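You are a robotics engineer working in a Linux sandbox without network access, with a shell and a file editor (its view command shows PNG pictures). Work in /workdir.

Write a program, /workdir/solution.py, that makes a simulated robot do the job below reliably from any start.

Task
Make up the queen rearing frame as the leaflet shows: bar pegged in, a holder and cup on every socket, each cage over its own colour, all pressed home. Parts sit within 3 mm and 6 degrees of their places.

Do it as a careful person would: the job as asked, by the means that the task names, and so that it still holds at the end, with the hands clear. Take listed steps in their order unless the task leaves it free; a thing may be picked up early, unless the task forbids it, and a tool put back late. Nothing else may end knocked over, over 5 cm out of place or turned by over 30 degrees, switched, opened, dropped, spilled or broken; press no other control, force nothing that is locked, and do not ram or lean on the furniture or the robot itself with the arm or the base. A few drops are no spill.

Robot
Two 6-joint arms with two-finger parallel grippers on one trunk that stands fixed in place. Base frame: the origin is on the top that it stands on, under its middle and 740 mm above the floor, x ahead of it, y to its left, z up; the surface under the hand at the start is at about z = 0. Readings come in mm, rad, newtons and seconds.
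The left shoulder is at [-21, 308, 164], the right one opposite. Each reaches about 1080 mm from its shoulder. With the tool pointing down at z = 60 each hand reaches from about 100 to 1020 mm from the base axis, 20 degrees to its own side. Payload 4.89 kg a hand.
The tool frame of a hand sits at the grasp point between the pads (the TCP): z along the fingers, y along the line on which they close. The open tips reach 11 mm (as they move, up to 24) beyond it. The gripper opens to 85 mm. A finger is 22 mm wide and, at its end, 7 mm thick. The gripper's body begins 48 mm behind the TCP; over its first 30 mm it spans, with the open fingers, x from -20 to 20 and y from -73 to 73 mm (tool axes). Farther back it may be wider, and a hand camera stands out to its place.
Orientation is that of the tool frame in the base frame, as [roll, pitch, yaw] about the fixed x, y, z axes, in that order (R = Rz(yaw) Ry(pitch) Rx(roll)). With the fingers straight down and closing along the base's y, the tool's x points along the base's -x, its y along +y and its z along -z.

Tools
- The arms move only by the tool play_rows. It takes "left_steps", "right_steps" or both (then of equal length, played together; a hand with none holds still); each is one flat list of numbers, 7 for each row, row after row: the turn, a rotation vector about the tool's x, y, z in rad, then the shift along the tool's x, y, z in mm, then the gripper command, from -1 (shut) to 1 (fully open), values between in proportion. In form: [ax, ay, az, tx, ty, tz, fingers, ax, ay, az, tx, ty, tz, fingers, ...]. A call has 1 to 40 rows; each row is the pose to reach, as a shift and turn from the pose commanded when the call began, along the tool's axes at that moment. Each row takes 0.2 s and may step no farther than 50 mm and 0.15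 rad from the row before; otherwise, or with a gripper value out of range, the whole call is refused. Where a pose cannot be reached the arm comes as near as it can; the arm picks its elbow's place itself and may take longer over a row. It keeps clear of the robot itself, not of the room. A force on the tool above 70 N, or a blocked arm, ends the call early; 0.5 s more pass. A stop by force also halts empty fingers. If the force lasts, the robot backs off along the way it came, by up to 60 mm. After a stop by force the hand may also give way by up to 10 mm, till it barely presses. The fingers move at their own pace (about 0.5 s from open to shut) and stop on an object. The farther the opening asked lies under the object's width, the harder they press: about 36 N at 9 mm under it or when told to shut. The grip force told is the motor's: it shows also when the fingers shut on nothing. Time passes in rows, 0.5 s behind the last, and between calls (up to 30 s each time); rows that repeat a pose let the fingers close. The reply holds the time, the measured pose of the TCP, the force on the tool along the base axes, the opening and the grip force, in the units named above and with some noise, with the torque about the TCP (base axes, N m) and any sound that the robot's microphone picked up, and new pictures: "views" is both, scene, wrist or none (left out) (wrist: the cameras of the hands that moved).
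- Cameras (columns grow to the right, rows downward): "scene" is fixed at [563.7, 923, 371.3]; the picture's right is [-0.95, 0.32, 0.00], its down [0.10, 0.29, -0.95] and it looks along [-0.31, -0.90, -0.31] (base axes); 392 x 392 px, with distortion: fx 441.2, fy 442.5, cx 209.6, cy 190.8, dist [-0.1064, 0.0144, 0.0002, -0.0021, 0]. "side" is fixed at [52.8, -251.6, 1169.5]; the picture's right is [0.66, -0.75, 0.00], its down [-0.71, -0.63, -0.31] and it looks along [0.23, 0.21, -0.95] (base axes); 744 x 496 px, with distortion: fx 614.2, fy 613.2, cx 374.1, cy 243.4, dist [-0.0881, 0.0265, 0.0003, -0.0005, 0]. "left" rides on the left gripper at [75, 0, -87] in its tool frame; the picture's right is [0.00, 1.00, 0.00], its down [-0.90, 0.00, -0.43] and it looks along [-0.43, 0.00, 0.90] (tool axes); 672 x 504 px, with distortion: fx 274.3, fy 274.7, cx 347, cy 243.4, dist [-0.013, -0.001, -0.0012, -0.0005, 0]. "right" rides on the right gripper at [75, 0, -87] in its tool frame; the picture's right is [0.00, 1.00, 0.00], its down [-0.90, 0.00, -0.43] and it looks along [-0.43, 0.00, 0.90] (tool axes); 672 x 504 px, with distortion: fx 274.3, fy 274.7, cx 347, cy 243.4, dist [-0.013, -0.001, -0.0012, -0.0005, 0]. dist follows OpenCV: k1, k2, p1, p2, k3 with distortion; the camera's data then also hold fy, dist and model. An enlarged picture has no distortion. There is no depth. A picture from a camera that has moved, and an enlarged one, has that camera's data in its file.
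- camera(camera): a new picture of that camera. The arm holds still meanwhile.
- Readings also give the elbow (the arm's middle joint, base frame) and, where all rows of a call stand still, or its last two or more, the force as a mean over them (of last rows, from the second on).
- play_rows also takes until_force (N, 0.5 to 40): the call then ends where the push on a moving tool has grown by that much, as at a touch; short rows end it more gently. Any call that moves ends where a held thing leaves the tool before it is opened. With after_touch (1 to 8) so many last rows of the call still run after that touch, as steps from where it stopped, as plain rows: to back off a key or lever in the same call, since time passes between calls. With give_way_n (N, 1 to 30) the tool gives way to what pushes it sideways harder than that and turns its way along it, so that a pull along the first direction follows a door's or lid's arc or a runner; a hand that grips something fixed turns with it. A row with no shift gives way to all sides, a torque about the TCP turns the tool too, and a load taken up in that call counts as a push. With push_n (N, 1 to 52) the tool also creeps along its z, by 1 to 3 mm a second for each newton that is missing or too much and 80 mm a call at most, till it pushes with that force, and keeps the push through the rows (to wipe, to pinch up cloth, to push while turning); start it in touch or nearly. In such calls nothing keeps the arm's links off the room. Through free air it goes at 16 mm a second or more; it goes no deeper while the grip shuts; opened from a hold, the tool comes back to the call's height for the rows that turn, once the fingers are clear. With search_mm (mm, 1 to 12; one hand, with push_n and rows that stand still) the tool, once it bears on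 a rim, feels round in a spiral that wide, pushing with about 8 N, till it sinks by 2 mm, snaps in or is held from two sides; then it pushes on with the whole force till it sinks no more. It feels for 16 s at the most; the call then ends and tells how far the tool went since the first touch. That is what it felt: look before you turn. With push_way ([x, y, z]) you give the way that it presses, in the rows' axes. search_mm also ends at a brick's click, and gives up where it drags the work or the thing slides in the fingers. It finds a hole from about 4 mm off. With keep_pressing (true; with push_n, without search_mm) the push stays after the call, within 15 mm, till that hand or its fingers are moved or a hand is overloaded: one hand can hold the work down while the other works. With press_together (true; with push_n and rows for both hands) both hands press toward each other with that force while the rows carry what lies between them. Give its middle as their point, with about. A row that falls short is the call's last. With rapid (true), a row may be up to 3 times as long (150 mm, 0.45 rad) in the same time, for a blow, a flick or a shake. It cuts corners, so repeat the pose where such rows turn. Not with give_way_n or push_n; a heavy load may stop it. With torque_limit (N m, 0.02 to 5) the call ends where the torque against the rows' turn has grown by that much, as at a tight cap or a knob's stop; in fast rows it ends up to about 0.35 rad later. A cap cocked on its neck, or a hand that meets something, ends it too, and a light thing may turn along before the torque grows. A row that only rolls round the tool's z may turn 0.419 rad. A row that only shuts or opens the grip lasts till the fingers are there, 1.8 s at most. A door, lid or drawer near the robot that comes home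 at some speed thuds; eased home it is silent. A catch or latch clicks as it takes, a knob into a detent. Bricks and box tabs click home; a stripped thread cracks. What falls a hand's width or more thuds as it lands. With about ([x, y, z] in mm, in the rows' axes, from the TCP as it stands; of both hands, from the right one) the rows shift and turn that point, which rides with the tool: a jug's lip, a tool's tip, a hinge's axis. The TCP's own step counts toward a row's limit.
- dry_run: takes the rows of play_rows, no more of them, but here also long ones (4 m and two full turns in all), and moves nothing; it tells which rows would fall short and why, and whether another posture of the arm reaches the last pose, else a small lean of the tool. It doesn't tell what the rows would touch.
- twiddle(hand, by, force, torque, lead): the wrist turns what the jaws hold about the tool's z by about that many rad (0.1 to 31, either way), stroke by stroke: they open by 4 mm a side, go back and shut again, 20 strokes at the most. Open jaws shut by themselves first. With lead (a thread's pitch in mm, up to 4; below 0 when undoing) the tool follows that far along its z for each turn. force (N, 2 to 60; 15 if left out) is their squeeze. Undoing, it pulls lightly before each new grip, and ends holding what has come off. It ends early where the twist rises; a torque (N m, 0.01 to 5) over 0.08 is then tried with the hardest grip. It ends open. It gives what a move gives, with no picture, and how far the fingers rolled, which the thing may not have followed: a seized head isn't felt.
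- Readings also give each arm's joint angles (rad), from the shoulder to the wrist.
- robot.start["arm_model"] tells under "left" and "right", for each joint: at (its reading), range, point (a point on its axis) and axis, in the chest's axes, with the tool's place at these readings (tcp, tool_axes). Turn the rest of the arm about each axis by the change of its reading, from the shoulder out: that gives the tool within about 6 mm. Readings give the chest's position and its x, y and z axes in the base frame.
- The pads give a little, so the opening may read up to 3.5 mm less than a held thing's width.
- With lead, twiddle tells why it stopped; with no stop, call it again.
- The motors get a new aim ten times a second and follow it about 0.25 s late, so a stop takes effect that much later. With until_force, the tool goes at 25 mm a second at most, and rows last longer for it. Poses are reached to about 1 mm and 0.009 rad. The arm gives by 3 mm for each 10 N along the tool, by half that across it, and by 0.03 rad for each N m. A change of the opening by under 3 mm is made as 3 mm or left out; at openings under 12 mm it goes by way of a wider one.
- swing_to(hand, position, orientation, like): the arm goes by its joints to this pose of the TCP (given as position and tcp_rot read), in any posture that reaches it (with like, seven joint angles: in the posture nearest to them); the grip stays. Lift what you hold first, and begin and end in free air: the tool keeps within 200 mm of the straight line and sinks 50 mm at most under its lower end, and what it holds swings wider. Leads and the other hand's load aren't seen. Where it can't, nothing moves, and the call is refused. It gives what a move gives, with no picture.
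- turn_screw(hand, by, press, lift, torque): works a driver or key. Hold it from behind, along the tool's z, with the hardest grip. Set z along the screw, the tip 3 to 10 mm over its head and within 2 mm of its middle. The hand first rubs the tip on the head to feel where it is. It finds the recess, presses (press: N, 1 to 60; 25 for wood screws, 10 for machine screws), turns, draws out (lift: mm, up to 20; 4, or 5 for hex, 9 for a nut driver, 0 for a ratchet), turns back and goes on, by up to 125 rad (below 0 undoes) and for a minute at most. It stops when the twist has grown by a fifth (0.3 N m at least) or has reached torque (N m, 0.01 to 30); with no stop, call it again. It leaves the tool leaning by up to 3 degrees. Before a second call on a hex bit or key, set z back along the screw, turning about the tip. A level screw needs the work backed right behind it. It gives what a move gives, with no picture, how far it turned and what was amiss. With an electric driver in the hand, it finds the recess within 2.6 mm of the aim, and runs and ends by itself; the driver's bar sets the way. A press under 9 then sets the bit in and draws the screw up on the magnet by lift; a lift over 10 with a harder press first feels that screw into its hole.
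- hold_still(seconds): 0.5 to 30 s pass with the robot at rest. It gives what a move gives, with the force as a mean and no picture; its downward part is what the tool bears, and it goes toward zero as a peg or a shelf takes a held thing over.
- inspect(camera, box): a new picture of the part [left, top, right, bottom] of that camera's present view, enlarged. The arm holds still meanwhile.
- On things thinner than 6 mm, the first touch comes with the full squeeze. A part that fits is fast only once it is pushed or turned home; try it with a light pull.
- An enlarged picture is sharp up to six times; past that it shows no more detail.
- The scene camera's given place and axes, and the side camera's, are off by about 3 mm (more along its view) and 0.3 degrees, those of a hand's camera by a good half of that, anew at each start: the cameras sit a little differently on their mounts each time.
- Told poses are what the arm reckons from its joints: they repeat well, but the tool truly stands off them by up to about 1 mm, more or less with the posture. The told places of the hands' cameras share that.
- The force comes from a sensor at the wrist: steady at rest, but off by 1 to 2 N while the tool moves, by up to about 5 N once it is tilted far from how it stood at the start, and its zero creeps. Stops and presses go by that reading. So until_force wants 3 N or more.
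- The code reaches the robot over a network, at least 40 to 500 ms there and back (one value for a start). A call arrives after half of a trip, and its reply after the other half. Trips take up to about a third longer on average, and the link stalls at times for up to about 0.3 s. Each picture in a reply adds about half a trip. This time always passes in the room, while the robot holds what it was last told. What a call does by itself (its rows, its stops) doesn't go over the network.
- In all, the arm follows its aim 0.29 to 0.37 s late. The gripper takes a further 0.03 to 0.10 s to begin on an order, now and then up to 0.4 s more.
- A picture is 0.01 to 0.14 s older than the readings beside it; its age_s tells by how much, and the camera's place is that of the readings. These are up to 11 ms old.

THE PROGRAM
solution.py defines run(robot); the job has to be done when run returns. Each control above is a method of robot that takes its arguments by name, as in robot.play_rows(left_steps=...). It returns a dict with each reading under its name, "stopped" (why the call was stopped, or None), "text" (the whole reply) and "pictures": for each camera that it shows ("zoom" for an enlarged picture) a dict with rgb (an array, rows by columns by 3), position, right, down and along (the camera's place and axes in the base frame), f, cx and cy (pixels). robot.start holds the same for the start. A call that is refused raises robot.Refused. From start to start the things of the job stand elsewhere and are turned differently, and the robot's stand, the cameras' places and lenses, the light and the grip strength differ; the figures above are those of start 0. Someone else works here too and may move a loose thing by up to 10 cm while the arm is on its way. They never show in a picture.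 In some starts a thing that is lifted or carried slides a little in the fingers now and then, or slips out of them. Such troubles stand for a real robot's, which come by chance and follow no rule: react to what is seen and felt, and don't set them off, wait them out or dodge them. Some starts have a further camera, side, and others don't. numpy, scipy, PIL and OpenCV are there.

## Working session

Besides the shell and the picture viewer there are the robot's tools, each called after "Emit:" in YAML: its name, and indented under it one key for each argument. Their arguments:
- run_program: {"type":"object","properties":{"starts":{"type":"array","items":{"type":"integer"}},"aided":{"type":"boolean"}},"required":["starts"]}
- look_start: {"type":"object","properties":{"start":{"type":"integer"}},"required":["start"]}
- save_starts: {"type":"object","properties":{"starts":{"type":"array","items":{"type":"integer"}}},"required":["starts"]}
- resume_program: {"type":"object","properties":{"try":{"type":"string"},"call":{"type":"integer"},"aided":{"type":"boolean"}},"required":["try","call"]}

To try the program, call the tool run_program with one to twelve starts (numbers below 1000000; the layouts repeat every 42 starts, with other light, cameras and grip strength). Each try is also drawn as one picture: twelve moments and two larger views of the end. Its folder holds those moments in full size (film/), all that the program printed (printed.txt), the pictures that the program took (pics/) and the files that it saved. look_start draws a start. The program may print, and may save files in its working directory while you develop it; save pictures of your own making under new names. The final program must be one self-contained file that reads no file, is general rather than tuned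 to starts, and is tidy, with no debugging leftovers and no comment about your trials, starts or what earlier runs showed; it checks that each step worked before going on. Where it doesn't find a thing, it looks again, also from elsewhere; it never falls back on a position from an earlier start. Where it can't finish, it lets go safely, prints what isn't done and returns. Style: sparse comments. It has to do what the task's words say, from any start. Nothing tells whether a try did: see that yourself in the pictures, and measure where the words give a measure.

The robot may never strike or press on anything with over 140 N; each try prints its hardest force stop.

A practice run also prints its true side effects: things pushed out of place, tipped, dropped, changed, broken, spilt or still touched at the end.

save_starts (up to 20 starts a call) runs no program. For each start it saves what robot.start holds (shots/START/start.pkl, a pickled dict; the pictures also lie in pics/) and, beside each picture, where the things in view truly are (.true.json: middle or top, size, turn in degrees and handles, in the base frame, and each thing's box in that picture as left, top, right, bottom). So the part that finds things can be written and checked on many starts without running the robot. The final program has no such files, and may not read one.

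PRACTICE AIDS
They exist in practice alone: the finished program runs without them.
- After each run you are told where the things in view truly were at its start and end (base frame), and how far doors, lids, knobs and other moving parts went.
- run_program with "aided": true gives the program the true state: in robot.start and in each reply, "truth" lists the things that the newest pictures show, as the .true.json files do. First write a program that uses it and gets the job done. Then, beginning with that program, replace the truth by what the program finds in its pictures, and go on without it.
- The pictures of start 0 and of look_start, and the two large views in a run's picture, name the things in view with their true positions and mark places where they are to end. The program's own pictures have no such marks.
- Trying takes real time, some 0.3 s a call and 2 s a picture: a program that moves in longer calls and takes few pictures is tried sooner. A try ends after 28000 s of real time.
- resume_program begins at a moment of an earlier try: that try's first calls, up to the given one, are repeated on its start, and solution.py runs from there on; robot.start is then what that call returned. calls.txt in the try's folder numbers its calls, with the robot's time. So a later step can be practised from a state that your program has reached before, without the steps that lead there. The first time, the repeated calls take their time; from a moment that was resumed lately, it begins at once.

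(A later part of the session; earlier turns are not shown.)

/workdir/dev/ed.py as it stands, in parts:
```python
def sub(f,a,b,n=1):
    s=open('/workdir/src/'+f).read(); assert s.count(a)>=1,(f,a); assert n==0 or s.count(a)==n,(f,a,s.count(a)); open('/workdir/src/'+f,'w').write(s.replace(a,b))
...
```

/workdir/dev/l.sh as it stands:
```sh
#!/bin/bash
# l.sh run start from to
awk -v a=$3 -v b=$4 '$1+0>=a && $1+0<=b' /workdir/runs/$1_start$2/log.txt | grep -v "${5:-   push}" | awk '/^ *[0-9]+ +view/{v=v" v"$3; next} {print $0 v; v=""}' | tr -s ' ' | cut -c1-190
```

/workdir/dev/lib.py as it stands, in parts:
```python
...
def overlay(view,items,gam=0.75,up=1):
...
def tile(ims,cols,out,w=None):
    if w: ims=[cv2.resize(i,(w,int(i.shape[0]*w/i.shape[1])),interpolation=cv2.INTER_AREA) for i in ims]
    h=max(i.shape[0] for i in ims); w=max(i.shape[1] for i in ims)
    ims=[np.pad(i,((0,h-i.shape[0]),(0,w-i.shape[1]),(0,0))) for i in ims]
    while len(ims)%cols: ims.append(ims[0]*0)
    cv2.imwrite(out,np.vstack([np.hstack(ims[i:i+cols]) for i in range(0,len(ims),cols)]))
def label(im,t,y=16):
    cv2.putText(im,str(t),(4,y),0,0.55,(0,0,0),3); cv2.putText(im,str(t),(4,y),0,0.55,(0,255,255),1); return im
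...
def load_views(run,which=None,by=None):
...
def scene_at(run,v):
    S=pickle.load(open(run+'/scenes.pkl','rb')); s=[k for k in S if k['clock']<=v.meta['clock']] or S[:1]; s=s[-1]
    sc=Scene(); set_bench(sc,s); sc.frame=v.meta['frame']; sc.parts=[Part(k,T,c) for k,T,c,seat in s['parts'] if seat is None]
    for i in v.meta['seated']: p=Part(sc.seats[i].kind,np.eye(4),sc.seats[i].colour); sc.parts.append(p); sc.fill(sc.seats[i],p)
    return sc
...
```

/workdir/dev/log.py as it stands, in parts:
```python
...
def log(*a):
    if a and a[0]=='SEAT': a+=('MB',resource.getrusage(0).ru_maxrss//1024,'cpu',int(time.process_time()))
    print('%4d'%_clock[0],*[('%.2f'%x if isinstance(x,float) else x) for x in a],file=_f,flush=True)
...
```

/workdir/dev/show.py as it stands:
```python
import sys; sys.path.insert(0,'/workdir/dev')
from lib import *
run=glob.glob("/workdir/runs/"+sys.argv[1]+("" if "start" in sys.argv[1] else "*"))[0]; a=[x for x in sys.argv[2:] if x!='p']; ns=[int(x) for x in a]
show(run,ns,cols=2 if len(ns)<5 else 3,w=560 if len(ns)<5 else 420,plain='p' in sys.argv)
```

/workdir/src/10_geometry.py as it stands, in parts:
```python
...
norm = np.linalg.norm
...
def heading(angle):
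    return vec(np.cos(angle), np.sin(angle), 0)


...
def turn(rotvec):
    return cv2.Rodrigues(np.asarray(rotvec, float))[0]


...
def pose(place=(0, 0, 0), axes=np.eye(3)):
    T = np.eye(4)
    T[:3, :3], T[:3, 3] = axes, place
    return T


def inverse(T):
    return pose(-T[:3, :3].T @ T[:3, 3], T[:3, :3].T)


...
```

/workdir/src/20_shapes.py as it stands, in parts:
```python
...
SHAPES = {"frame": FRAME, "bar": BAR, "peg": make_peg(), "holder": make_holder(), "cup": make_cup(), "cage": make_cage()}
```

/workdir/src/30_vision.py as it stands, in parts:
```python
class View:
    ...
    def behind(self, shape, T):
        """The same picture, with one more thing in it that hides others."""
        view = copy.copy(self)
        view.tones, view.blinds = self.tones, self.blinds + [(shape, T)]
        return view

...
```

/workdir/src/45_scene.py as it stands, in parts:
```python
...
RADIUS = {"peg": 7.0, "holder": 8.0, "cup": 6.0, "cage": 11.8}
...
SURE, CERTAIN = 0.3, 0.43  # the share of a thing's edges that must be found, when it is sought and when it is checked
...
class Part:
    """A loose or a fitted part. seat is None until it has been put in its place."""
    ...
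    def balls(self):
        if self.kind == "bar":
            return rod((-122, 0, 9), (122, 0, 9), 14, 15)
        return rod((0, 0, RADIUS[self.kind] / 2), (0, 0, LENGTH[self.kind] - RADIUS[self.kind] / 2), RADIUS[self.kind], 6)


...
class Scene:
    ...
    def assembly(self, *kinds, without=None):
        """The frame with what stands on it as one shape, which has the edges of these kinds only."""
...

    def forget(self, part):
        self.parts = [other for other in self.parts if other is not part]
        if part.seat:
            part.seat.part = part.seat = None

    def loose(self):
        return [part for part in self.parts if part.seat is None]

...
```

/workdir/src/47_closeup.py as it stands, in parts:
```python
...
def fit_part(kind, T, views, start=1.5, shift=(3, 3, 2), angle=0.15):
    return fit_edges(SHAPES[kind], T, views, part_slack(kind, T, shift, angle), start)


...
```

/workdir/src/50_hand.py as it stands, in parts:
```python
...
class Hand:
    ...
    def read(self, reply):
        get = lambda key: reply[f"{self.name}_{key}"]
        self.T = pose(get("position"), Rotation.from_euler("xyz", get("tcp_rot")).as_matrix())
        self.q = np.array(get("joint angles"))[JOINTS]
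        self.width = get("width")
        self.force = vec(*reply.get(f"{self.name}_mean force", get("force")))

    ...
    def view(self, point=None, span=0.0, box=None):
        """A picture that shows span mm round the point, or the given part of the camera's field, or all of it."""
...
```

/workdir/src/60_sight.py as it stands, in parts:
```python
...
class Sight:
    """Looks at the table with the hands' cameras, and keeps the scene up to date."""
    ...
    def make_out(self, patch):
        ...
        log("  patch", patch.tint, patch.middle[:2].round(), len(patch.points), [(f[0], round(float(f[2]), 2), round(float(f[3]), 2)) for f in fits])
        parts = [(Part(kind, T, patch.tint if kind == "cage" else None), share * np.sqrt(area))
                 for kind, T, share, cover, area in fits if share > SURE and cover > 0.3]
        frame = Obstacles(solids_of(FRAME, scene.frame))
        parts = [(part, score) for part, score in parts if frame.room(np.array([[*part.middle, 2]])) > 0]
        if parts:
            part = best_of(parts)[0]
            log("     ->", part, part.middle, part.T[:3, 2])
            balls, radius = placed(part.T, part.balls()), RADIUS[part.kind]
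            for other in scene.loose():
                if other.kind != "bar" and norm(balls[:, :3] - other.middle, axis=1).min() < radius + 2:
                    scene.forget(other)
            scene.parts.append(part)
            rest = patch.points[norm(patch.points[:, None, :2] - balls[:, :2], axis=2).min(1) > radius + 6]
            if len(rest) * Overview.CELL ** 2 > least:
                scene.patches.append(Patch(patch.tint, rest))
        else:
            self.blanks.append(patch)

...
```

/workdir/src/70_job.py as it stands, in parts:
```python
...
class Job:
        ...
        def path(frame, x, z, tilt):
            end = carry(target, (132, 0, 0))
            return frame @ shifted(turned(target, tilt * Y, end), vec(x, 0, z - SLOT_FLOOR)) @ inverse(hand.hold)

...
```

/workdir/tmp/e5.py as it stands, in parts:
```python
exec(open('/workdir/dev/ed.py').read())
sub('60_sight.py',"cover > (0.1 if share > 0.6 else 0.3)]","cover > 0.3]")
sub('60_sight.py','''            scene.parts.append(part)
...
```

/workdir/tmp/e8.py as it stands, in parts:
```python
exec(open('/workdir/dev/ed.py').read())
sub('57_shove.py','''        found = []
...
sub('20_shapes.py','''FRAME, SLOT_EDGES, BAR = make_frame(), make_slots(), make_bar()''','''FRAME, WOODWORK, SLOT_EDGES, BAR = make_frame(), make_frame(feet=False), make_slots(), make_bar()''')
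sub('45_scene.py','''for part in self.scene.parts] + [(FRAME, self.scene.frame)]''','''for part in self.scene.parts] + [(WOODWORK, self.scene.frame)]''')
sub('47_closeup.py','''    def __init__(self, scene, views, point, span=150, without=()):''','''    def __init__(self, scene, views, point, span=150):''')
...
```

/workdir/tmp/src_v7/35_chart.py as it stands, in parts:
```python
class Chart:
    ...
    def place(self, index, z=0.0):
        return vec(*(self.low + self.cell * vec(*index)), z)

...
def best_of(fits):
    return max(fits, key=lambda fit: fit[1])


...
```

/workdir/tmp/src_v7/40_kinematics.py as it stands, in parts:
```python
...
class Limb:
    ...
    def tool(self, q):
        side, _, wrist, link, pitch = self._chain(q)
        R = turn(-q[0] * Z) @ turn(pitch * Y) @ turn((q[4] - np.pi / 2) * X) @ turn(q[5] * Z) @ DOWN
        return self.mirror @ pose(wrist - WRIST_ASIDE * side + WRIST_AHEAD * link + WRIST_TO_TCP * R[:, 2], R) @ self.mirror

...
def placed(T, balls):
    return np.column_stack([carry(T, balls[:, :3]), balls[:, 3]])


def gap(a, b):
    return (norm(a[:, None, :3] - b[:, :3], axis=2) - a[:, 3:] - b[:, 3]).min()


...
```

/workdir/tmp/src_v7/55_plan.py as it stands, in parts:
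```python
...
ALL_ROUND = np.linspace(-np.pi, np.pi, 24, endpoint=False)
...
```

```bash
cd /workdir; python3 dev/sum.py 053
```

```text
100 41:survey | 1732:! blue cage has moved in the fingers | 2352:pinch 1.7/2.2 | 2413:pinch 0.4/0 | 2449:pinch 1.7/2.2 | cpu 446.72 MB 259 
101 35:survey | 498:pinch 2.4/2.2 | 1354:PRESS cup -2.00 49.80 | 1430:PRESS cup -1.70 49.10 | 1506:PRESS cup -1.60 49.60 | 1977:pinch 0.7/0 | 2031:pinch 2.6/2.2 | cpu 311.71 MB 252 
102 32:survey | 502:peg short 41.00 0 | 1550:PRESS cup -1.50 49.60 | 1689:stop 8 (right hand): the forc | 1831:! right arm did not arrive: it fell sh | 2228:pinch 1.5/2.2 | 2282:pinch 0.2/0 | 2318:pinch 1.7/2.2 | cpu 386.36 MB 255 
103 32:survey | 2171:pinch 0.3/0 | 2243:pinch 0.4/0 | cpu 379.46 MB 259 
105 35:survey | 480:pinch 1.6/2.2 | 499:! peg lies a little differently | 900:! holder is not where it was | 1587:! blue cage has moved in the fingers | 1913:stop 13 (right hand): the for | 2186:pinch 1.2/2.2 | 2261:pinch 0.3/0 | cpu 356.73 MB 254 
106 35:survey | 490:pinch 1.8/2.2 | 1071:! cup is not where it was | 2053:pinch 0.4/0 | cpu 404.49 MB 252 
107 36:survey | 530:pinch 2.3/2.2 | 2235:pinch 2.0/2.2 | 2370:pinch 0.6/0 | cpu 386.02 MB 256 
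108 41:survey | 148:survey | 479:! bar is not in the fingers | 697:pinch 1.4/2.2 | 1829:PRESS cup -1.60 49.60 | 2016:! red cage is not where it was | 2479:pinch 1.7/2.2 | 2560:pinch 1.5/0 | cpu 366.59 MB 252 
109 37:survey | 563:pinch 1.9/2.2 | 717:pinch 1.8/2.2 | 777:! holder is not in the fingers | 1057:! holder is not in its place | 1164:stop 6 (right hand): the forc | 1164:! right hand met something | 1339:stop 6 (right hand): the forc | 1339:! right hand met something | 1503:stop 6 (right hand): the forc | 1503:! right hand met something | 1654:stop 6 (right hand): the forc | 1654:! right hand met something | 1808:stop 6 (right hand): the forc | 1808:! right hand met something | 2003:stop 6 (right hand): the forc | 2003:! right hand met something | 2445:PRESS cup -1.60 48.60 | 2712:! cup is not in the fingers | 2717:gone red cage [ 379.2 -286.1 19.5] | 2938:PRESS cup -1.80 50.10 | 3038:! green cage is not where it was | 3674:pinch 1.6/0 | 3755:pinch 0.6/0 | cpu 632.57 MB 255 
111 33:survey | 482:pinch 1.5/2.2 | 1933:pinch 0.5/0 | 2005:pinch 1.8/0 | cpu 311.38 MB 251 
112 33:survey | 556:peg short 39.44 0 | 570:peg short 39.42 -1.50 | 592:peg short 37.59 1.50 | 606:peg short 38.91 -3 | 620:peg short 36.17 3 | 622:! peg does not go through its holes | 690:pinch 8/2.2 | 693:! peg is not in its place | 2123:pinch 1.5/2.2 | 2266:pinch 8/2.2 | 2319:pinch 0.3/0 | cpu 374.75 MB 259 
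114 47:survey | 84:no look at [227.7 207.8 60. ] | 671:pinch 1.6/2.2 | 973:! left hand fell short | 1000:! left hand fell short | 2212:! white cage is not where it was | 2485:pinch 0.9/0 | 2526:pinch 2.1/2.2 | 2623:pinch 1.5/2.2 | cpu 406.83 MB 253 
bar 12 [-0.6 -0.4 -0.   0.4  0.5]
holder 60 [-0.9 -0.4 -0.1  0.6  0.9]
cup 60 [-2.  -1.5 -1.  -0.3  0.2]
cage 60 [-0.8 -0.2  0.2  0.9  1.1]
```

```bash
cd /workdir; dev/l.sh 053 109 990 1345 XXX | grep -v "frame wide" | cut -c1-200 | head -90
```

```text
 991 grip [-0.1 -0. 0.9] 15.10 [ 0. -0.9 -0.4]
 999 in hand [ 0.9 -0.1 -0. ] 0.00 0.83 v134
 999 frame [ 0.1 0. -0.4] 0.23 0.75 v135
1006 in hand [ 0. -0. -0.1] 0.00 0.80 v136
1006 frame [ 0.3 -0.3 0.1] -0.14 0.68
1012 push 9.50 [0. 0. 0.] 15.10 
1013 push 7.60 [-0.3 0.3 1. ] 15.10 
1015 push 7.50 [-0.6 0.7 7.2] 15.10 
1017 push 7.10 [-0.9 1.1 14.8] 15.10 
1018 push 6.30 [-0.9 3.1 21.2] 15.10 
1020 push 5.50 [ 0.6 4.3 23.2] 15.10 
1022 push 3.80 [-0.5 6.5 22.3] 15.10 
1023 push 2.10 [-2.5 9.8 21.4] 15.10 
1025 push 0.50 [-1.5 8.5 19.3] 15.10 
1026 push -0.00 [-0.7 5.7 24.2] 15.10 
1028 plug [-1.2 7. -0.5] 24.18
1037 frame [0.3 0. 0.2] 0.06 0.72 v137
1037 stands [-0.2 -0.4 -1.5] [-0.5 -0. 0. ] 0.23
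1048 frame [ 0.2 0. -0.1] 0.16 0.67 v138
1048 stands [ 0.1 0. -0.2] [-0.2 0.2 0. ] 0.29
1057 frame [ 0.1 -0.5 0.3] -0.14 0.63 v139
1057 stands [0.8 0.1 7.9] [ 0.2 -0.6 -0. ] 0.18
1057 RAISED the holder is not in its place in press settle
1057 SETBACK the holder is not in its place
1067 patch white [ 307. -245.] 95 [('holder', 0.0, 0.0), ('cage', 0.0, 0.0)] v140 v141 v142 v143
1073 patch white [ 452. -202.] 65 [('holder', 0.0, 0.0), ('cage', 0.0, 0.0)] v144 v145
1081 patch white [ 211. -164.] 241 [('holder', 0.01, 0.21), ('cage', 0.0, 0.0)] v146 v147
1089 patch white [454. -60.] 180 [('holder', 0.0, 0.0), ('cage', 0.0, 0.0)] v148 v149
1096 patch white [453. 5.] 339 [('holder', 0.0, 0.0), ('cage', 0.0, 0.0)] v150 v151
1103 patch white [239. -5.] 653 [('holder', 0.0, 0.0), ('cage', 0.0, 0.0)] v152 v153
1123 patch white [480. 99.] 57 [('holder', 0.0, 0.0), ('cage', 0.0, 0.0)] v154 v155
1123 SEAT the holder on red 2 MB 255 cpu 167
1123 direct 10.74
1123 direct inf
1123 pick holder [230.5 53.8 15.9] [ 0.1 1. -0. ] right tool [-0.2 -0.7 -0.7] hold [-0.7 -0. -0.7] [ 3.7 0. 33.3] open 9.00 short 0.00
1143 follow [ 1.8 -0.3 0.2] 0.40 0.77 v156
1146 follow [-0.2 0.1 0.4] 0.20 0.81 v157
1154 grip [0.3 0. 0.5] 15.10 [-0.2 -0.2 -1.2]
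1160 in hand [-0.1 0.2 -0.1] -0.80 0.74 v158
1160 frame [ 0.1 0.4 -0.3] 0.02 0.65 v159
1164 stopped: stopped in row 6 (right hand): the force on the tool changed by as muc [ 323.6 -134.2 119.1] [0. 0. 1.8]
1164 short [ 324.1 -134. 103.8] [ 323.6 -134.2 119.1] [ 0. -0.1 2.4 1.9 0.9 -2.2] [0. 0. 1.8]
1164 RAISED the right hand met something in plug_in fit
1164 SETBACK the right hand met something
1176 push 11.40 [0. 0. 0.] 15.10 
1177 push 9.20 [-0.2 0. 0.2] 15.10 
1179 push 7.00 [-0.1 0. -0.2] 15.10 
1181 push 5.20 [0.3 0. 0.1] 15.10 
1182 push 3.20 [ 0.1 -0.2 -0.1] 15.10 
1184 push 1.40 [1. 0.2 1.3] 15.10 
1185 push 1.40 [ 0.4 -0.5 3.9] 15.10 
1203 patch orange [ 409. -119.] 22 [('cup', 0.0, 0.0), ('peg', 0.0, 0.0)] v160 v161 v162 v163
1211 patch white [ 465. -130.] 53 [('holder', 0.0, 0.0), ('cage', 0.0, 0.0)] v164 v165
1219 patch white [159. -35.] 50 [('holder', 0.0, 0.0), ('cage', 0.0, 0.0)] v166 v167
1228 patch white [126. -46.] 542 [('holder', 0.0, 0.0), ('cage', 0.0, 0.0)] v168 v169
1236 patch white [232. 53.] 118 [('holder', 0.85, 0.89), ('cage', 0.0, 0.0)] v170 v171
1236 -> holder [231.7 51.7 16.2] [0.1 1. 0. ]
1256 patch white [ 59. 251.] 41 [('holder', 0.0, 0.0), ('cage', 0.0, 0.0)] v172 v173
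1256 SEAT the holder on red 3 MB 255 cpu 184
1268 frame [-0.5 -0.1 0. ] 0.13 0.61 v174
1268 stands [ 0.3 -0.5 0.2] [-1. -0.6 0. ] 0.27
1277 frame [0.2 0.1 0.1] -0.14 0.59
1277 stands [ 0.7 -0.1 5.1] [ 0.1 0.7 -0. ] 0.23
1296 patch white [ 197. -160.] 214 [('holder', 0.0, 0.0), ('cage', 0.0, 0.0)] v176 v177 v178 v179
1304 patch white [214. -9.] 692 [('holder', 0.0, 0.0), ('cage', 0.0, 0.0)] v180 v181
1304 direct 9.39
1304 direct inf
1304 pick holder [231.7 51.7 16.2] [0.1 1. 0. ] right tool [-0.2 -0.7 -0.7] hold [-0.7 -0. -0.7] [ 3.7 0. 33.3] open 9.00 short 0.00
1314 follow [-0.1 0.1 0.2] 0.30 0.79 v182
1319 follow [0.3 0.2 0.4] 0.30 0.79 v183
1327 grip [ 0.4 -0. -0.8] 15.10 [-0.5 -0.1 -0.7]
1335 in hand [ 0.2 -0.4 0.2] -0.30 0.70 v184
1335 frame [ 0.5 0.1 -0.1] 0.04 0.65 v185
1339 stopped: stopped in row 6 (right hand): the force on the tool changed by as muc [ 327. -130.2 118.2] [-0.5 0.3 1.8]
1339 short [ 327.7 -130.4 103.2] [ 327. -130.2 118.2] [ 0.1 0. 2.2 1.7 1. -2.4] [-0.5 0.3 1.8]
1339 RAISED the right hand met something in plug_in fit
1339 SETBACK the right hand met something
```

```bash
cd /workdir; python3 dev/show.py 053_start109 136 137 138 139;  dev/l.sh 053 109 1900 2330 XXX | grep -v -E "frame wide|patch.*0\.0, 0\.0\)\]" | cut -c1-200 | head -90
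```

```text
1928 SEAT the holder on red 7 MB 255 cpu 312
1941 frame [ 0.6 0.2 -0.1] 0.07 0.61 v266
1941 stands [ 0.4 0. -0.1] [ 0.6 0.7 -0. ] 0.32
1950 frame [ 0.2 -0.4 0.1] -0.19 0.58
1950 stands [0.6 0.3 8.5] [0.6 0.9 0. ] 0.43
1962 direct 12.22 v268 v269
1962 direct inf
1962 pick holder [235. 48.2 15.9] [-0. 1. -0.] right tool [-0.1 -0.6 -0.8] hold [ 0.8 0. -0.6] [-5.5 0. 32. ] open 9.00 short 2.00
1977 follow [0.2 0.4 0.2] 0.20 0.82 v270
1982 follow [ 0.1 -0. 0. ] 0.20 0.81 v271
1991 grip [-0.6 -0. 0.1] 16.00 [-0.5 -0.6 -1.1]
1998 in hand [-0.3 0.3 -0.4] 1.20 0.67 v272
1998 frame [-0.6 -0.1 -0.1] 0.04 0.65 v273
2003 stopped: stopped in row 6 (right hand): the force on the tool changed by as muc [ 330.1 -101.6 116. ] [-0.8 -0.1 -0.3]
2003 short [ 329.5 -102. 101.9] [ 330.1 -101.6 116. ] [ 0.6 0.5 1.6 1.2 1.7 -0.1] [-0.8 -0.1 -0.3]
2003 RAISED the right hand met something in plug_in fit
2003 SETBACK the right hand met something
2016 push 11.90 [0. 0. 0.] 16.00 
2017 push 9.80 [ 0.1 -0.2 0.1] 16.00 
2019 push 7.60 [-0.3 -0.1 -0.3] 16.00 
2021 push 5.60 [ 0.1 -0.1 0.1] 16.00 
2022 push 3.50 [ 0.1 -0.2 -0.3] 16.00 
2024 push 1.30 [ 0.2 -0.1 -0. ] 16.00 
2025 push 0.60 [ 0.2 -1.1 1.5] 16.00 
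2027 push 0.50 [-0.2 -1.3 3.7] 16.00 
2051 -> holder [233.7 47.5 15.9] [-0. 1. -0.]
2088 SEAT the holder on red 8 MB 255 cpu 339
2100 frame [0.3 0.3 0.1] 0.10 0.61 v286
2100 stands [ 0.5 0.2 -0. ] [ 0.8 0.7 -0. ] 0.37
2109 frame [ 0.1 -0.4 0. ] -0.12 0.57
2109 stands [0.6 0.6 8.1] [ 0.9 0.9 -0. ] 0.46
2122 frame [ 0.1 0.1 -0. ] -0.03 0.69 v288
2122 stands [0.3 0.5 9. ] [ 1. 0.2 -0. ] 0.44
2128 push 12.00 [0. 0. 0.] 0.00 
2130 push 7.90 [-0.5 -0.7 0.4] 0.00 
2131 push 6.90 [-1.7 -1.4 8.5] 0.00 
2133 push 6.40 [-0.9 -2.9 17.9] 0.00 
2135 push 2.70 [ -2.7 -10.3 21.6] 0.00 SNAP
2136 PRESS holder -0.30 21.60 snap
2138 SEAT the holder on yellow 1 MB 255 cpu 349
2138 direct 12.24
2138 direct inf
2138 pick holder [233.7 47.5 15.9] [-0. 1. -0.] right tool [-0.1 -0.6 -0.8] hold [-0.8 -0. -0.6] [ 5.5 0. 32. ] open 9.00 short 2.00
2147 follow [ 0.2 -0.1 0.2] 0.10 0.78 v289
2152 follow [-0.2 0.1 0.4] 0.40 0.87 v290
2161 grip [0.4 0. 0.2] 16.00 [-0.9 -0.6 -1.2]
2169 in hand [ 0.2 0.2 -0.2] -0.20 0.75 v291
2169 frame [-0.6 0.1 -0.2] -0.03 0.65 v292
2176 in hand [ 0. 0.3 -0.1] 0.00 0.81 v293
2176 frame [-0. 0.3 0.1] -0.02 0.69
2181 push 8.00 [0. 0. 0.] 16.00 
2183 push 4.90 [-0.2 -0.1 0.6] 16.00 
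2184 push 2.30 [-1.1 -0.2 4. ] 16.00 
2186 push 0.10 [ 2.1 -0.1 5.1] 16.00 
2188 plug [ 0.3 -0.9 1.6] 5.06
2197 frame [0.3 0.2 0. ] 0.06 0.61 v294
2197 stands [-0.4 0. 2.5] [-0.2 -0.2 -0. ] 0.76
2203 push 11.70 [0. 0. 0.] 0.00 
2205 push 8.60 [-0.1 -0.6 0.7] 0.00 
2207 push 4.70 [ 0. -0.2 0.6] 0.00 
2208 push 2.70 [-1.4 -0.6 7.6] 0.00 SNAP
2210 push 2.50 [-1.3 -0.5 16.1] 0.00 SNAP
2211 PRESS holder -0.50 16.10 snap
2213 SEAT the holder on white 1 MB 255 cpu 354
2213 direct inf
2213 staging 9.51
2213 pick holder [ 84.4 264.7 7.9] [-1. -0. 0.] left tool [-0. 0.5 -0.9] hold [-0. 1. -0.] [ 6.1 -10.5 20.2] open 9.00 short 0.00
2233 follow [ 0.2 -0. 0.3] 0.30 0.90 v295
2239 follow [-0.1 -0.4 0.3] 0.30 0.94 v296
2247 grip [-0.5 0. -0.8] 20.90 [-0.5 -0.8 2. ]
2249 staging to [329.5 86.8 36.2] [-0. -0. -1.]
2256 push 11.50 [0. 0. 0.] 20.90 
2257 push 9.10 [-0.1 -0.2 -0.1] 20.90 
2259 push 6.90 [-0.2 -0.3 -0.3] 20.90 
2260 push 4.80 [-0.2 -0.4 -0.2] 20.90 
2262 push 2.90 [-0.4 -0.4 0. ] 20.90 
2264 push 1.30 [-0.9 -0. 1.9] 20.90 
2265 push 1.30 [-0.9 0.1 3.5] 20.90 
2281 -> holder [328.5 80.6 16.2] [-1. 0.1 -0. ]
2281 SEAT the holder on white 2 MB 255 cpu 363
2281 direct 6.37
2281 pick holder [328.5 80.6 16.2] [-1. 0.1 -0. ] left tool [ 0.8 -0.1 -0.6] hold [-0.6 -0. -0.8] [ 2.4 0. 31.9] open 9.00 short 2.00
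2295 follow [-0.3 0.2 0.1] 1.00 0.76 v301
2300 follow [-0.1 0.1 0.3] 0.70 0.84 v302
2309 grip [ 0.2 0. -0.2] 16.00 [-0.3 -1.8 0.1]
2315 in hand [-0.1 -0.2 -0.1] -0.10 0.78 v303
2315 frame [-0.2 -0.2 0.2] -0.04 0.75 v304
2323 in hand [ 0.2 -0.1 0.4] -0.20 0.72 v305
2323 frame [-0. -0. 0.1] 0.00 0.70
2328 push 8.00 [0. 0. 0.] 15.70 
```

View /workdir/tmp/a.png

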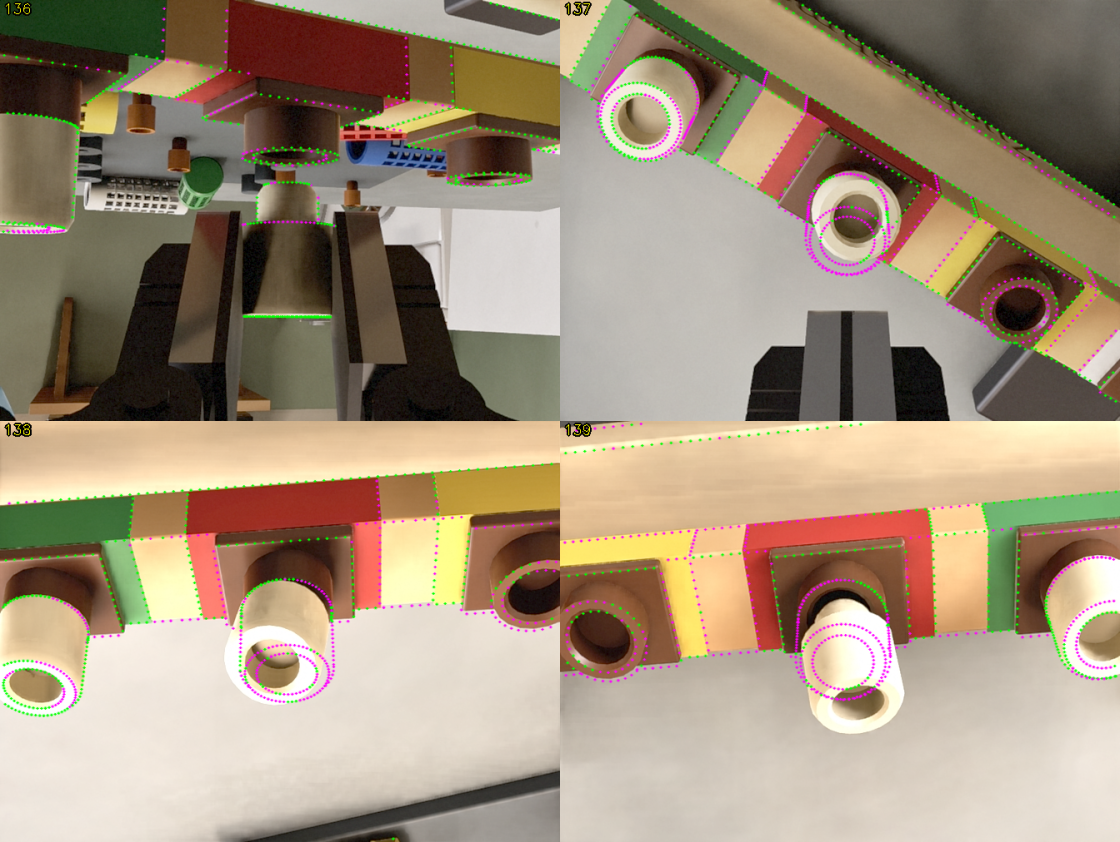

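```bash
cd /workdir; cat > tmp/t74.py <<'E'
import re,glob,collections
import numpy as np
num=lambda s:[float(x) for x in re.findall(r'-?\d+\.?\d*(?:e[-+]?\d+)?',s)]
R=collections.defaultdict(list)
for f in sorted(glob.glob('runs/04[89]*/log.txt')+glob.glob('runs/053*/log.txt')+glob.glob('runs/03[12]*/log.txt')):
    P=[];kind=None
    for l in open(f):
        t=l[:4]; l=l[5:].strip()
        if l.startswith('SEAT'): kind=l.split()[2]
        elif l.startswith('grip'): w=num(l)[3]
        elif l.startswith('pick'): hold=l[l.index('hold ['):]
        elif l.startswith('push'):
            v=num(l)
            if v[1:4]==[0,0,0]: P=[]
            P.append(v)
        elif l.startswith('plug'):
            v=num(l); P=np.array(P); h=P[:,0]-P[-1,0]+v[2]
            R[kind].append((max([0]+list(P[h>4.0,3])),np.hypot(*v[:2]),v[2],w,f[5:18],t,hold))
for k,r in R.items():
    print(k,len(r)); a=np.array([x[:4] for x in r]); print(np.percentile(a,[0,5,50,90,95,99,100],axis=0).round(1))
    for x in sorted(r,key=lambda x:-x[0]-3*x[1])[:12 if k=='holder' else 6]: print('  ',np.round(x[:4],1),*x[4:6],re.sub(' +',' ',x[6]))
E
python3 tmp/t74.py
```

```text
Traceback (most recent call last):
  File "/workdir/tmp/t74.py", line 15, in <module>
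    P.append(v)
    ^^^^^^^^
AttributeError: 'numpy.ndarray' object has no attribute 'append'
```

```bash
cd /workdir; sed -i 's/            R\[kind\].append(\(.*\))$/            R[kind].append(\1); P=[]/' tmp/t74.py; python3 tmp/t74.py
```

```text
holder 280
[[ 0.4  0.  -0.6 15. ]
 [ 3.5  0.1 -0.3 15.5]
 [ 5.3  0.5  0.2 15.9]
 [ 7.1  0.9  1.1 16.1]
 [ 8.7  1.   1.6 16.1]
 [11.   1.4  1.8 16.1]
 [23.2  7.1  2.7 16.1]]
   [23.2  7.1 -0.5 15.1] 053_start109/ 1028 hold [-0.8 -0. -0.6] [ 8.5 0. 30.6] open 9.00 short 0.00
   [12.3  0.4  1.1 15.6] 032_start28/l  883 hold [ 0.7 -0. -0.7] [-5.2 0. 31.9] open 9.00 short 2.00
   [10.3  0.8  1.  16. ] 031_start22/l  657 hold [-0.5 -0. -0.9] [ 2.1 0. 33.5] open 9.00 short 0.00
   [10.4  0.6  1.7 16.1] 032_start27/l  973 hold [-0.6 -0. -0.8] [ 1.8 0. 34.3] open 9.00 short 0.00
   [11.   0.3  0.8 15.9] 031_start31/l  616 hold [-0.5 -0. -0.9] [ 1.2 0. 34. ] open 9.00 short 0.00
   [11.1  0.2  0.7 16. ] 032_start13/l  917 hold [-0.6 -0. -0.8] [ 2.4 -0. 31.9] open 9.00 short 2.00
   [10.1  0.5  1.2 16. ] 053_start106/  643 hold [-0.5 -0. -0.9] [ 2.1 0. 33.5] open 9.00 short 0.00
   [10.7  0.3  0.2 16.1] 049_start95/l  845 hold [-0.5 -0. -0.9] [ 2.1 0. 33.5] open 9.00 short 0.00
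   [ 9.   0.7  0.9 16.1] 032_start7/lo  739 hold [-0.5 -0. -0.9] [ 2.1 0. 33.5] open 9.00 short 0.00
   [ 9.1  0.6  0.1 15.7] 048_start74/l  667 hold [-0.6 -0. -0.8] [ 2.4 0. 31.9] open 9.00 short 2.00
   [ 9.7  0.3  0.2 16.1] 049_start89/l  683 hold [-0.6 0. -0.8] [ 2.4 -0. 31.9] open 9.00 short 2.00
   [ 8.7  0.6  1.1 15.8] 053_start108/  891 hold [-0.5 -0. -0.9] [ 2.1 0. 33.5] open 9.00 short 0.00
cup 279
[[ 0.   0.  -1.2 11.2]
 [ 0.   0.1 -0.7 11.2]
 [ 0.1  0.5 -0.1 11.5]
 [ 0.5  0.9  0.4 11.7]
 [ 0.7  1.   0.7 11.7]
 [ 1.   1.2  1.4 11.7]
 [ 1.2  1.4  1.5 11.7]]
   [ 0.3  1.4 -0.2 11.7] 053_start107/ 1533 hold [-0. -0. -1.] [ 0. 0. 33.5] open 9.00 short 0.00
   [ 0.4  1.2  0.7 11.2] 048_start54/l 1444 hold [-0.6 -0. -0.8] [ 0.1 0. 32.2] open 9.00 short 2.00
   [ 0.8  1.  -0.7 11.5] 048_start75/l 1706 hold [-0. 0. -1.] [ 0. 0. 33.5] open 9.00 short 0.00
   [ 0.4  1.1 -0.2 11.6] 032_start1/lo 1437 hold [ 0. -0. -1.] [ 0. 0. 33.5] open 9.00 short 0.00
   [ 0.8  1.   0.2 11.6] 049_start85/l 1390 hold [ 0. -0. -1.] [-0. 0. 33.5] open 9.00 short 0.00
   [ 0.3  1.1  0.2 11.5] 049_start99/l 1415 hold [-0. 0. -1.] [-5. -0. 33.5] open 9.00 short 0.00
cage 288
[[ 0.   0.  -0.6 22.2]
 [ 0.   0.2  0.7 22.4]
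 [ 0.6  0.6  1.5 23.5]
 [11.8  1.   2.5 23.8]
 [13.   1.1  2.9 23.8]
 [21.4  1.2 14.9 23.8]
 [22.3  1.5 30.4 23.8]]
   [22.3  1.5  1.4 23.5] 032_start23/l 2293 hold [-0.9 -0. -0.5] [39.6 0. 41.9] open 9.00 short 0
   [21.6  0.6  1.3 23.5] 053_start112/ 1859 hold [-0.9 -0. -0.5] [46.7 -0. 46. ] open 9.00 short 0
   [22.2  0.2  2.1 22.9] 049_start95/l 2026 hold [ 0.8 0. -0.6] [-36. -0. 48.] open 9.00 short 0
   [21.4  0.2  2.4 23.6] 053_start106/ 1811 hold [ 0.8 0. -0.6] [-36. -0. 48.] open 9.00 short 0
   [20.4  0.4  1.5 23.7] 031_start15/l 1886 hold [-0.7 -0. -0.7] [29.2 0. 50. ] open 9.00 short 0
   [18.4  1.   1.2 23.2] 048_start42/l 2182 hold [-0.9 -0. -0.5] [39.6 0. 41.9] open 9.00 short 0
```

```bash
cd /workdir; cat > tmp/e.py <<'E'
exec(open('/workdir/dev/ed.py').read())
s=open('/workdir/src/60_sight.py').read().rstrip('\n')+'''

    def find_cocked(self, seat, views):
        """Takes note of a part that stands aslant on the rim of its seat."""
        scene, home = self.scene, self.scene.frame @ seat.T
        starts = [home @ pose(0.8 * seat.depth * Z, turn(lean * heading(a))) for lean in (0.15, 0.35) for a in ALL_ROUND[::3]]
        views = [view.behind(scene.assembly(without=seat), scene.frame) for view in views]
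        T, share = best_of(fit_part(seat.kind, start, views, 2.0) for start in starts)
        log("    cocked", (inverse(home) @ T)[:3, 3], T[:3, 2], share)
        if share > CERTAIN:
            scene.add(Part(seat.kind, T, seat.colour))
'''
open('/workdir/src/60_sight.py','w').write(s)
sub('60_sight.py','''            balls, radius = placed(part.T, part.balls()), RADIUS[part.kind]
            for other in scene.loose():
                if other.kind != "bar" and norm(balls[:, :3] - other.middle, axis=1).min() < radius + 2:
                    scene.forget(other)
            scene.parts.append(part)
            rest = patch.points[norm(patch.points[:, None, :2] - balls[:, :2], axis=2).min(1) > radius + 6]
''','''            scene.add(part)
            axis = placed(part.T, part.balls())[:, :2]
            rest = patch.points[norm(patch.points[:, None, :2] - axis, axis=2).min(1) > RADIUS[part.kind] + 6]
''')
sub('45_scene.py','''    def forget(self, part):''','''    def add(self, part):
        """Takes note of a loose part, instead of any that were thought to lie in its place."""
        for other in self.loose():
            if other.kind != "bar" and gap(placed(part.T, part.balls()), np.array([[*other.middle, 2]])) < 0:
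                self.forget(other)
        self.parts.append(part)

    def forget(self, part):''')
E
python3 tmp/e.py
cat > tmp/t75.py <<'E'
import sys,time,re; sys.path.insert(0,'/workdir/dev')
import lib
from lib import *
lib.log=print
run='/workdir/runs/053_start109'; ims=[]
for ns in ([138,139],[174,175],[266,267]):
    V=load_views(run,ns); sc=scene_at(run,V[1]); sc.parts=[p for p in sc.parts if p.seat]
    for k in (5,6,9):
        t=time.time(); Sight(sc,[]).find_cocked(sc.seats[k],V); print(k,time.time()-t)
E
python3 tmp/t75.py; dev/l.sh 053 112 520 720 XXX | grep -v -E "frame wide|patch.*0\.0, 0\.0\)\]" | cut -c1-200 | head -90
```

```text
    cocked [1.09 0.68 5.06] [0.14 0.34 0.93] 0.30490884362394993
5 1.0668058395385742
    cocked [ 1.46 -0.17  5.98] [ 0.19 -0.38  0.9 ] 0.1514842403880414
6 0.8558158874511719
    cocked [-0.29 -0.71  5.32] [-0.14 -0.34  0.93] 0.12403349079869518
9 0.7705910205841064
    cocked [0.56 0.18 4.97] [0.09 0.32 0.94] 0.37205606944097636
5 1.0513536930084229
    cocked [ 1.42 -0.79  6.28] [ 0.17 -0.41  0.89] 0.13070283823909534
6 0.8281466960906982
    cocked [-0.22  0.18  5.47] [-0.35  0.1   0.93] 0.14363155563875002
9 0.7293987274169922
    cocked [-0.06 -0.56  4.23] [0.03 0.27 0.96] 0.513836588736182
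5 1.0234606266021729
    cocked [0.06 1.46 4.08] [ 0.11 -0.04  0.99] 0.12691969533826786
6 0.7873964309692383
    cocked [0.21 0.42 5.61] [-0.31  0.13  0.94] 0.12328779398791397
9 0.7326178550720215
 523 follow [-0.1 -0. -0. ] 0.20 0.66 v93
 530 grip [-0.2 0. -0.1] 14.00 [1.3 0.3 0.8]
 537 in hand [0.1 0.2 0.1] -0.20 0.63 v94
 537 frame [-0.4 0.8 -0.3] -0.11 0.82 v95
 541 in hand [-0.1 0.1 0.3] 0.10 0.37 v96
 541 wide [-0.3 0.4 -2.9] 18.50 0.52
 541 frame [ 0.1 -0.1 -0.2] -0.06 0.82 v97
 551 push 46.40 [0. 0. 0.] 14.00 
 553 push 43.00 [ 0.2 0.1 -0.3] 14.00 
 555 push 39.80 [1.8 1.9 0.1] 14.00 
 556 frame [-0.2 -0.1 -0.2] 0.35 0.82 v98 v99
 556 peg short 39.44 0
 559 in hand [-0.2 -0.1 -0. ] -0.10 0.46 v100
 559 wide [-0.2 -0.1 -0. ] -0.10 0.56
 559 frame [-0. 0. -0.1] 0.04 0.80 v101
 565 push 46.70 [0. 0. 0.] 14.00 
 567 push 42.50 [-0.9 -0.1 0.4] 14.00 
 568 push 39.90 [-0.1 2.9 0.5] 14.00 
 570 frame [-0.4 -0.5 -0.2] 0.05 0.81 v102 v103
 570 peg short 39.42 -1.50
 573 in hand [-0.1 -0. 0.1] -0.10 0.47 v104
 573 wide [-0.1 -0. 0.1] -0.10 0.57
 573 frame [ 0. 0.2 -0. ] 0.08 0.79 v105
 579 push 46.10 [0. 0. 0.] 14.00 
 581 push 42.80 [-0.5 -0.3 0.1] 14.00 
 582 push 39.90 [0.1 2.1 0. ] 14.00 
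 584 push 38.10 [0.5 1.6 0.6] 14.00 
 586 push 38.10 [0.6 1.5 0.5] 14.00 
 587 push 36.10 [0.1 1.2 1.4] 14.00 
 589 push 35.50 [0.9 0.8 0.7] 14.00 
 590 push 35.00 [0.8 3.4 2.4] 14.00 
 592 frame [-1.4 -1.6 -0.2] 0.85 0.79 v106 v107
 592 peg short 37.59 1.50
 594 in hand [-0.1 -0. 0. ] 0.00 0.47 v108
 594 wide [-0.1 -0. 0. ] 0.00 0.57
 594 frame [ 0.2 0. -0.1] 0.07 0.78 v109
 601 push 46.30 [0. 0. 0.] 14.00 
 603 push 42.50 [0.4 0.1 0.1] 14.00 
 604 push 40.00 [1.4 3.2 0.7] 14.00 
 606 frame [-0.3 0. 0.1] 0.02 0.81 v110 v111
 606 peg short 38.91 -3
 609 in hand [-0.1 0.1 -0. ] 0.10 0.46 v112
 609 wide [-0.1 0.1 -0. ] 0.10 0.56
 609 frame [ 0.3 -0.2 -0.1] 0.08 0.78 v113
 613 push 46.40 [0. 0. 0.] 14.00 
 615 push 43.00 [ 0.4 -0.5 -0.6] 14.00 
 617 push 39.20 [ 0. -0.3 -1.4] 14.00 
 618 push 36.30 [1.5 2.8 1.7] 14.00 
 620 frame [-0.7 -0.5 0.1] 0.17 0.80 v114 v115
 620 peg short 36.17 3
 622 RAISED the peg does not go through its holes in fit serve
 622 SETBACK the peg does not go through its holes
 634 push 11.80 [0. 0. 0.] 14.00 
 636 push 9.70 [0.4 0.6 0.1] 14.00 
 637 push 7.40 [-0.6 0.9 0.3] 14.00 
 639 push 5.70 [-0.2 0.5 0.2] 14.00 
 640 push 3.90 [-0.6 0.5 0.6] 14.00 
 642 push 1.80 [-0.1 0.8 0.5] 14.00 
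 643 push 1.40 [-1.4 1.3 4.6] 14.00 
 657 patch orange [503. 170.] 259 [('cup', 0.31, 0.98), ('peg', 0.69, 0.85)] v116 v117 v118 v119
 657 -> peg [509.4 171.9 14.7] [-1. -0.2 -0. ]
 657 SEAT the peg at the blue end 2 MB 259 cpu 123
 668 frame [ 0. -0.3 -0.2] -0.03 0.82 v120 v121
 668 stands [2.8 0.3 1.2] [-0.8 -2.8 35.3] 0.28
 673 frame [-0.1 -0.1 -0.1] -0.02 0.82 v122
 673 stands [-0.1 -0.6 8.6] [ -0.9 0.1 -13. ] 0.19
 690 PINCH left 8 2.20 [-0. 0. -1.] 23.00 2.70 0
 693 RAISED the peg is not in its place in pinch_peg drive_peg
 693 SETBACK the peg is not in its place
 704 SEAT the peg at the blue end 3 MB 259 cpu 130
 704 direct 1.76
 704 pick peg [509.4 171.9 14.7] [-1. -0.2 -0. ] left tool [-0. 0. -1.] hold [ 1. 0. -0.] [-55.5 -0. 20. ] open 9.00 short 0
 714 follow [ 0. -0.1 0.1] 0.30 0.70 v127
 719 follow [ 0.1 -0. -0.1] 0.20 0.66 v128
```

```bash
cd /workdir; cat > tmp/t76.py <<'E'
import sys,time,re; sys.path.insert(0,'/workdir/dev')
from lib import *
run='/workdir/runs/053_start112'; ims=[]
for v in load_views(run,[94,96,100]):
    m=v.meta; ims.append(label(overlay(v,[(SHAPES['peg'],v.tool@m['held'][1])],0.6),v.number))
run='/workdir/runs/053_start109'
V=load_views(run,[138,139]); sc=scene_at(run,V[1]); seat=sc.seats[5]; home=sc.frame@seat.T
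starts = [home @ pose(0.8 * seat.depth * Z, turn(lean * heading(a))) for lean in (0.15, 0.35) for a in ALL_ROUND[::3]]
T,s=best_of(fit_part('holder',S,V,2.0) for S in starts); print(s)
for v in V: print(best_of(fit_part('holder',S,[v],2.0) for S in starts)[1])
for _ in range(2):
    T,s=best_of([(T,s)]+[fit_part('holder',T@pose(2*w),V,2.0) for w in (X,-X,Y,-Y,Z,-Z)]); print(s,(inverse(home)@T)[:3,3],T[:3,2])
ims+=[overlay(v,[(SHAPES['holder'],T)]) for v in V]
tile(ims,3,'tmp/a.png',440)
E
python3 tmp/t76.py
```

```text
0.3070752307893091
0.3127388680624712
0.36206844053788984
0.6205325791486948 [0.12 0.07 4.91] [0.   0.32 0.95]
0.6205325791486948 [0.12 0.07 4.91] [0.   0.32 0.95]
```

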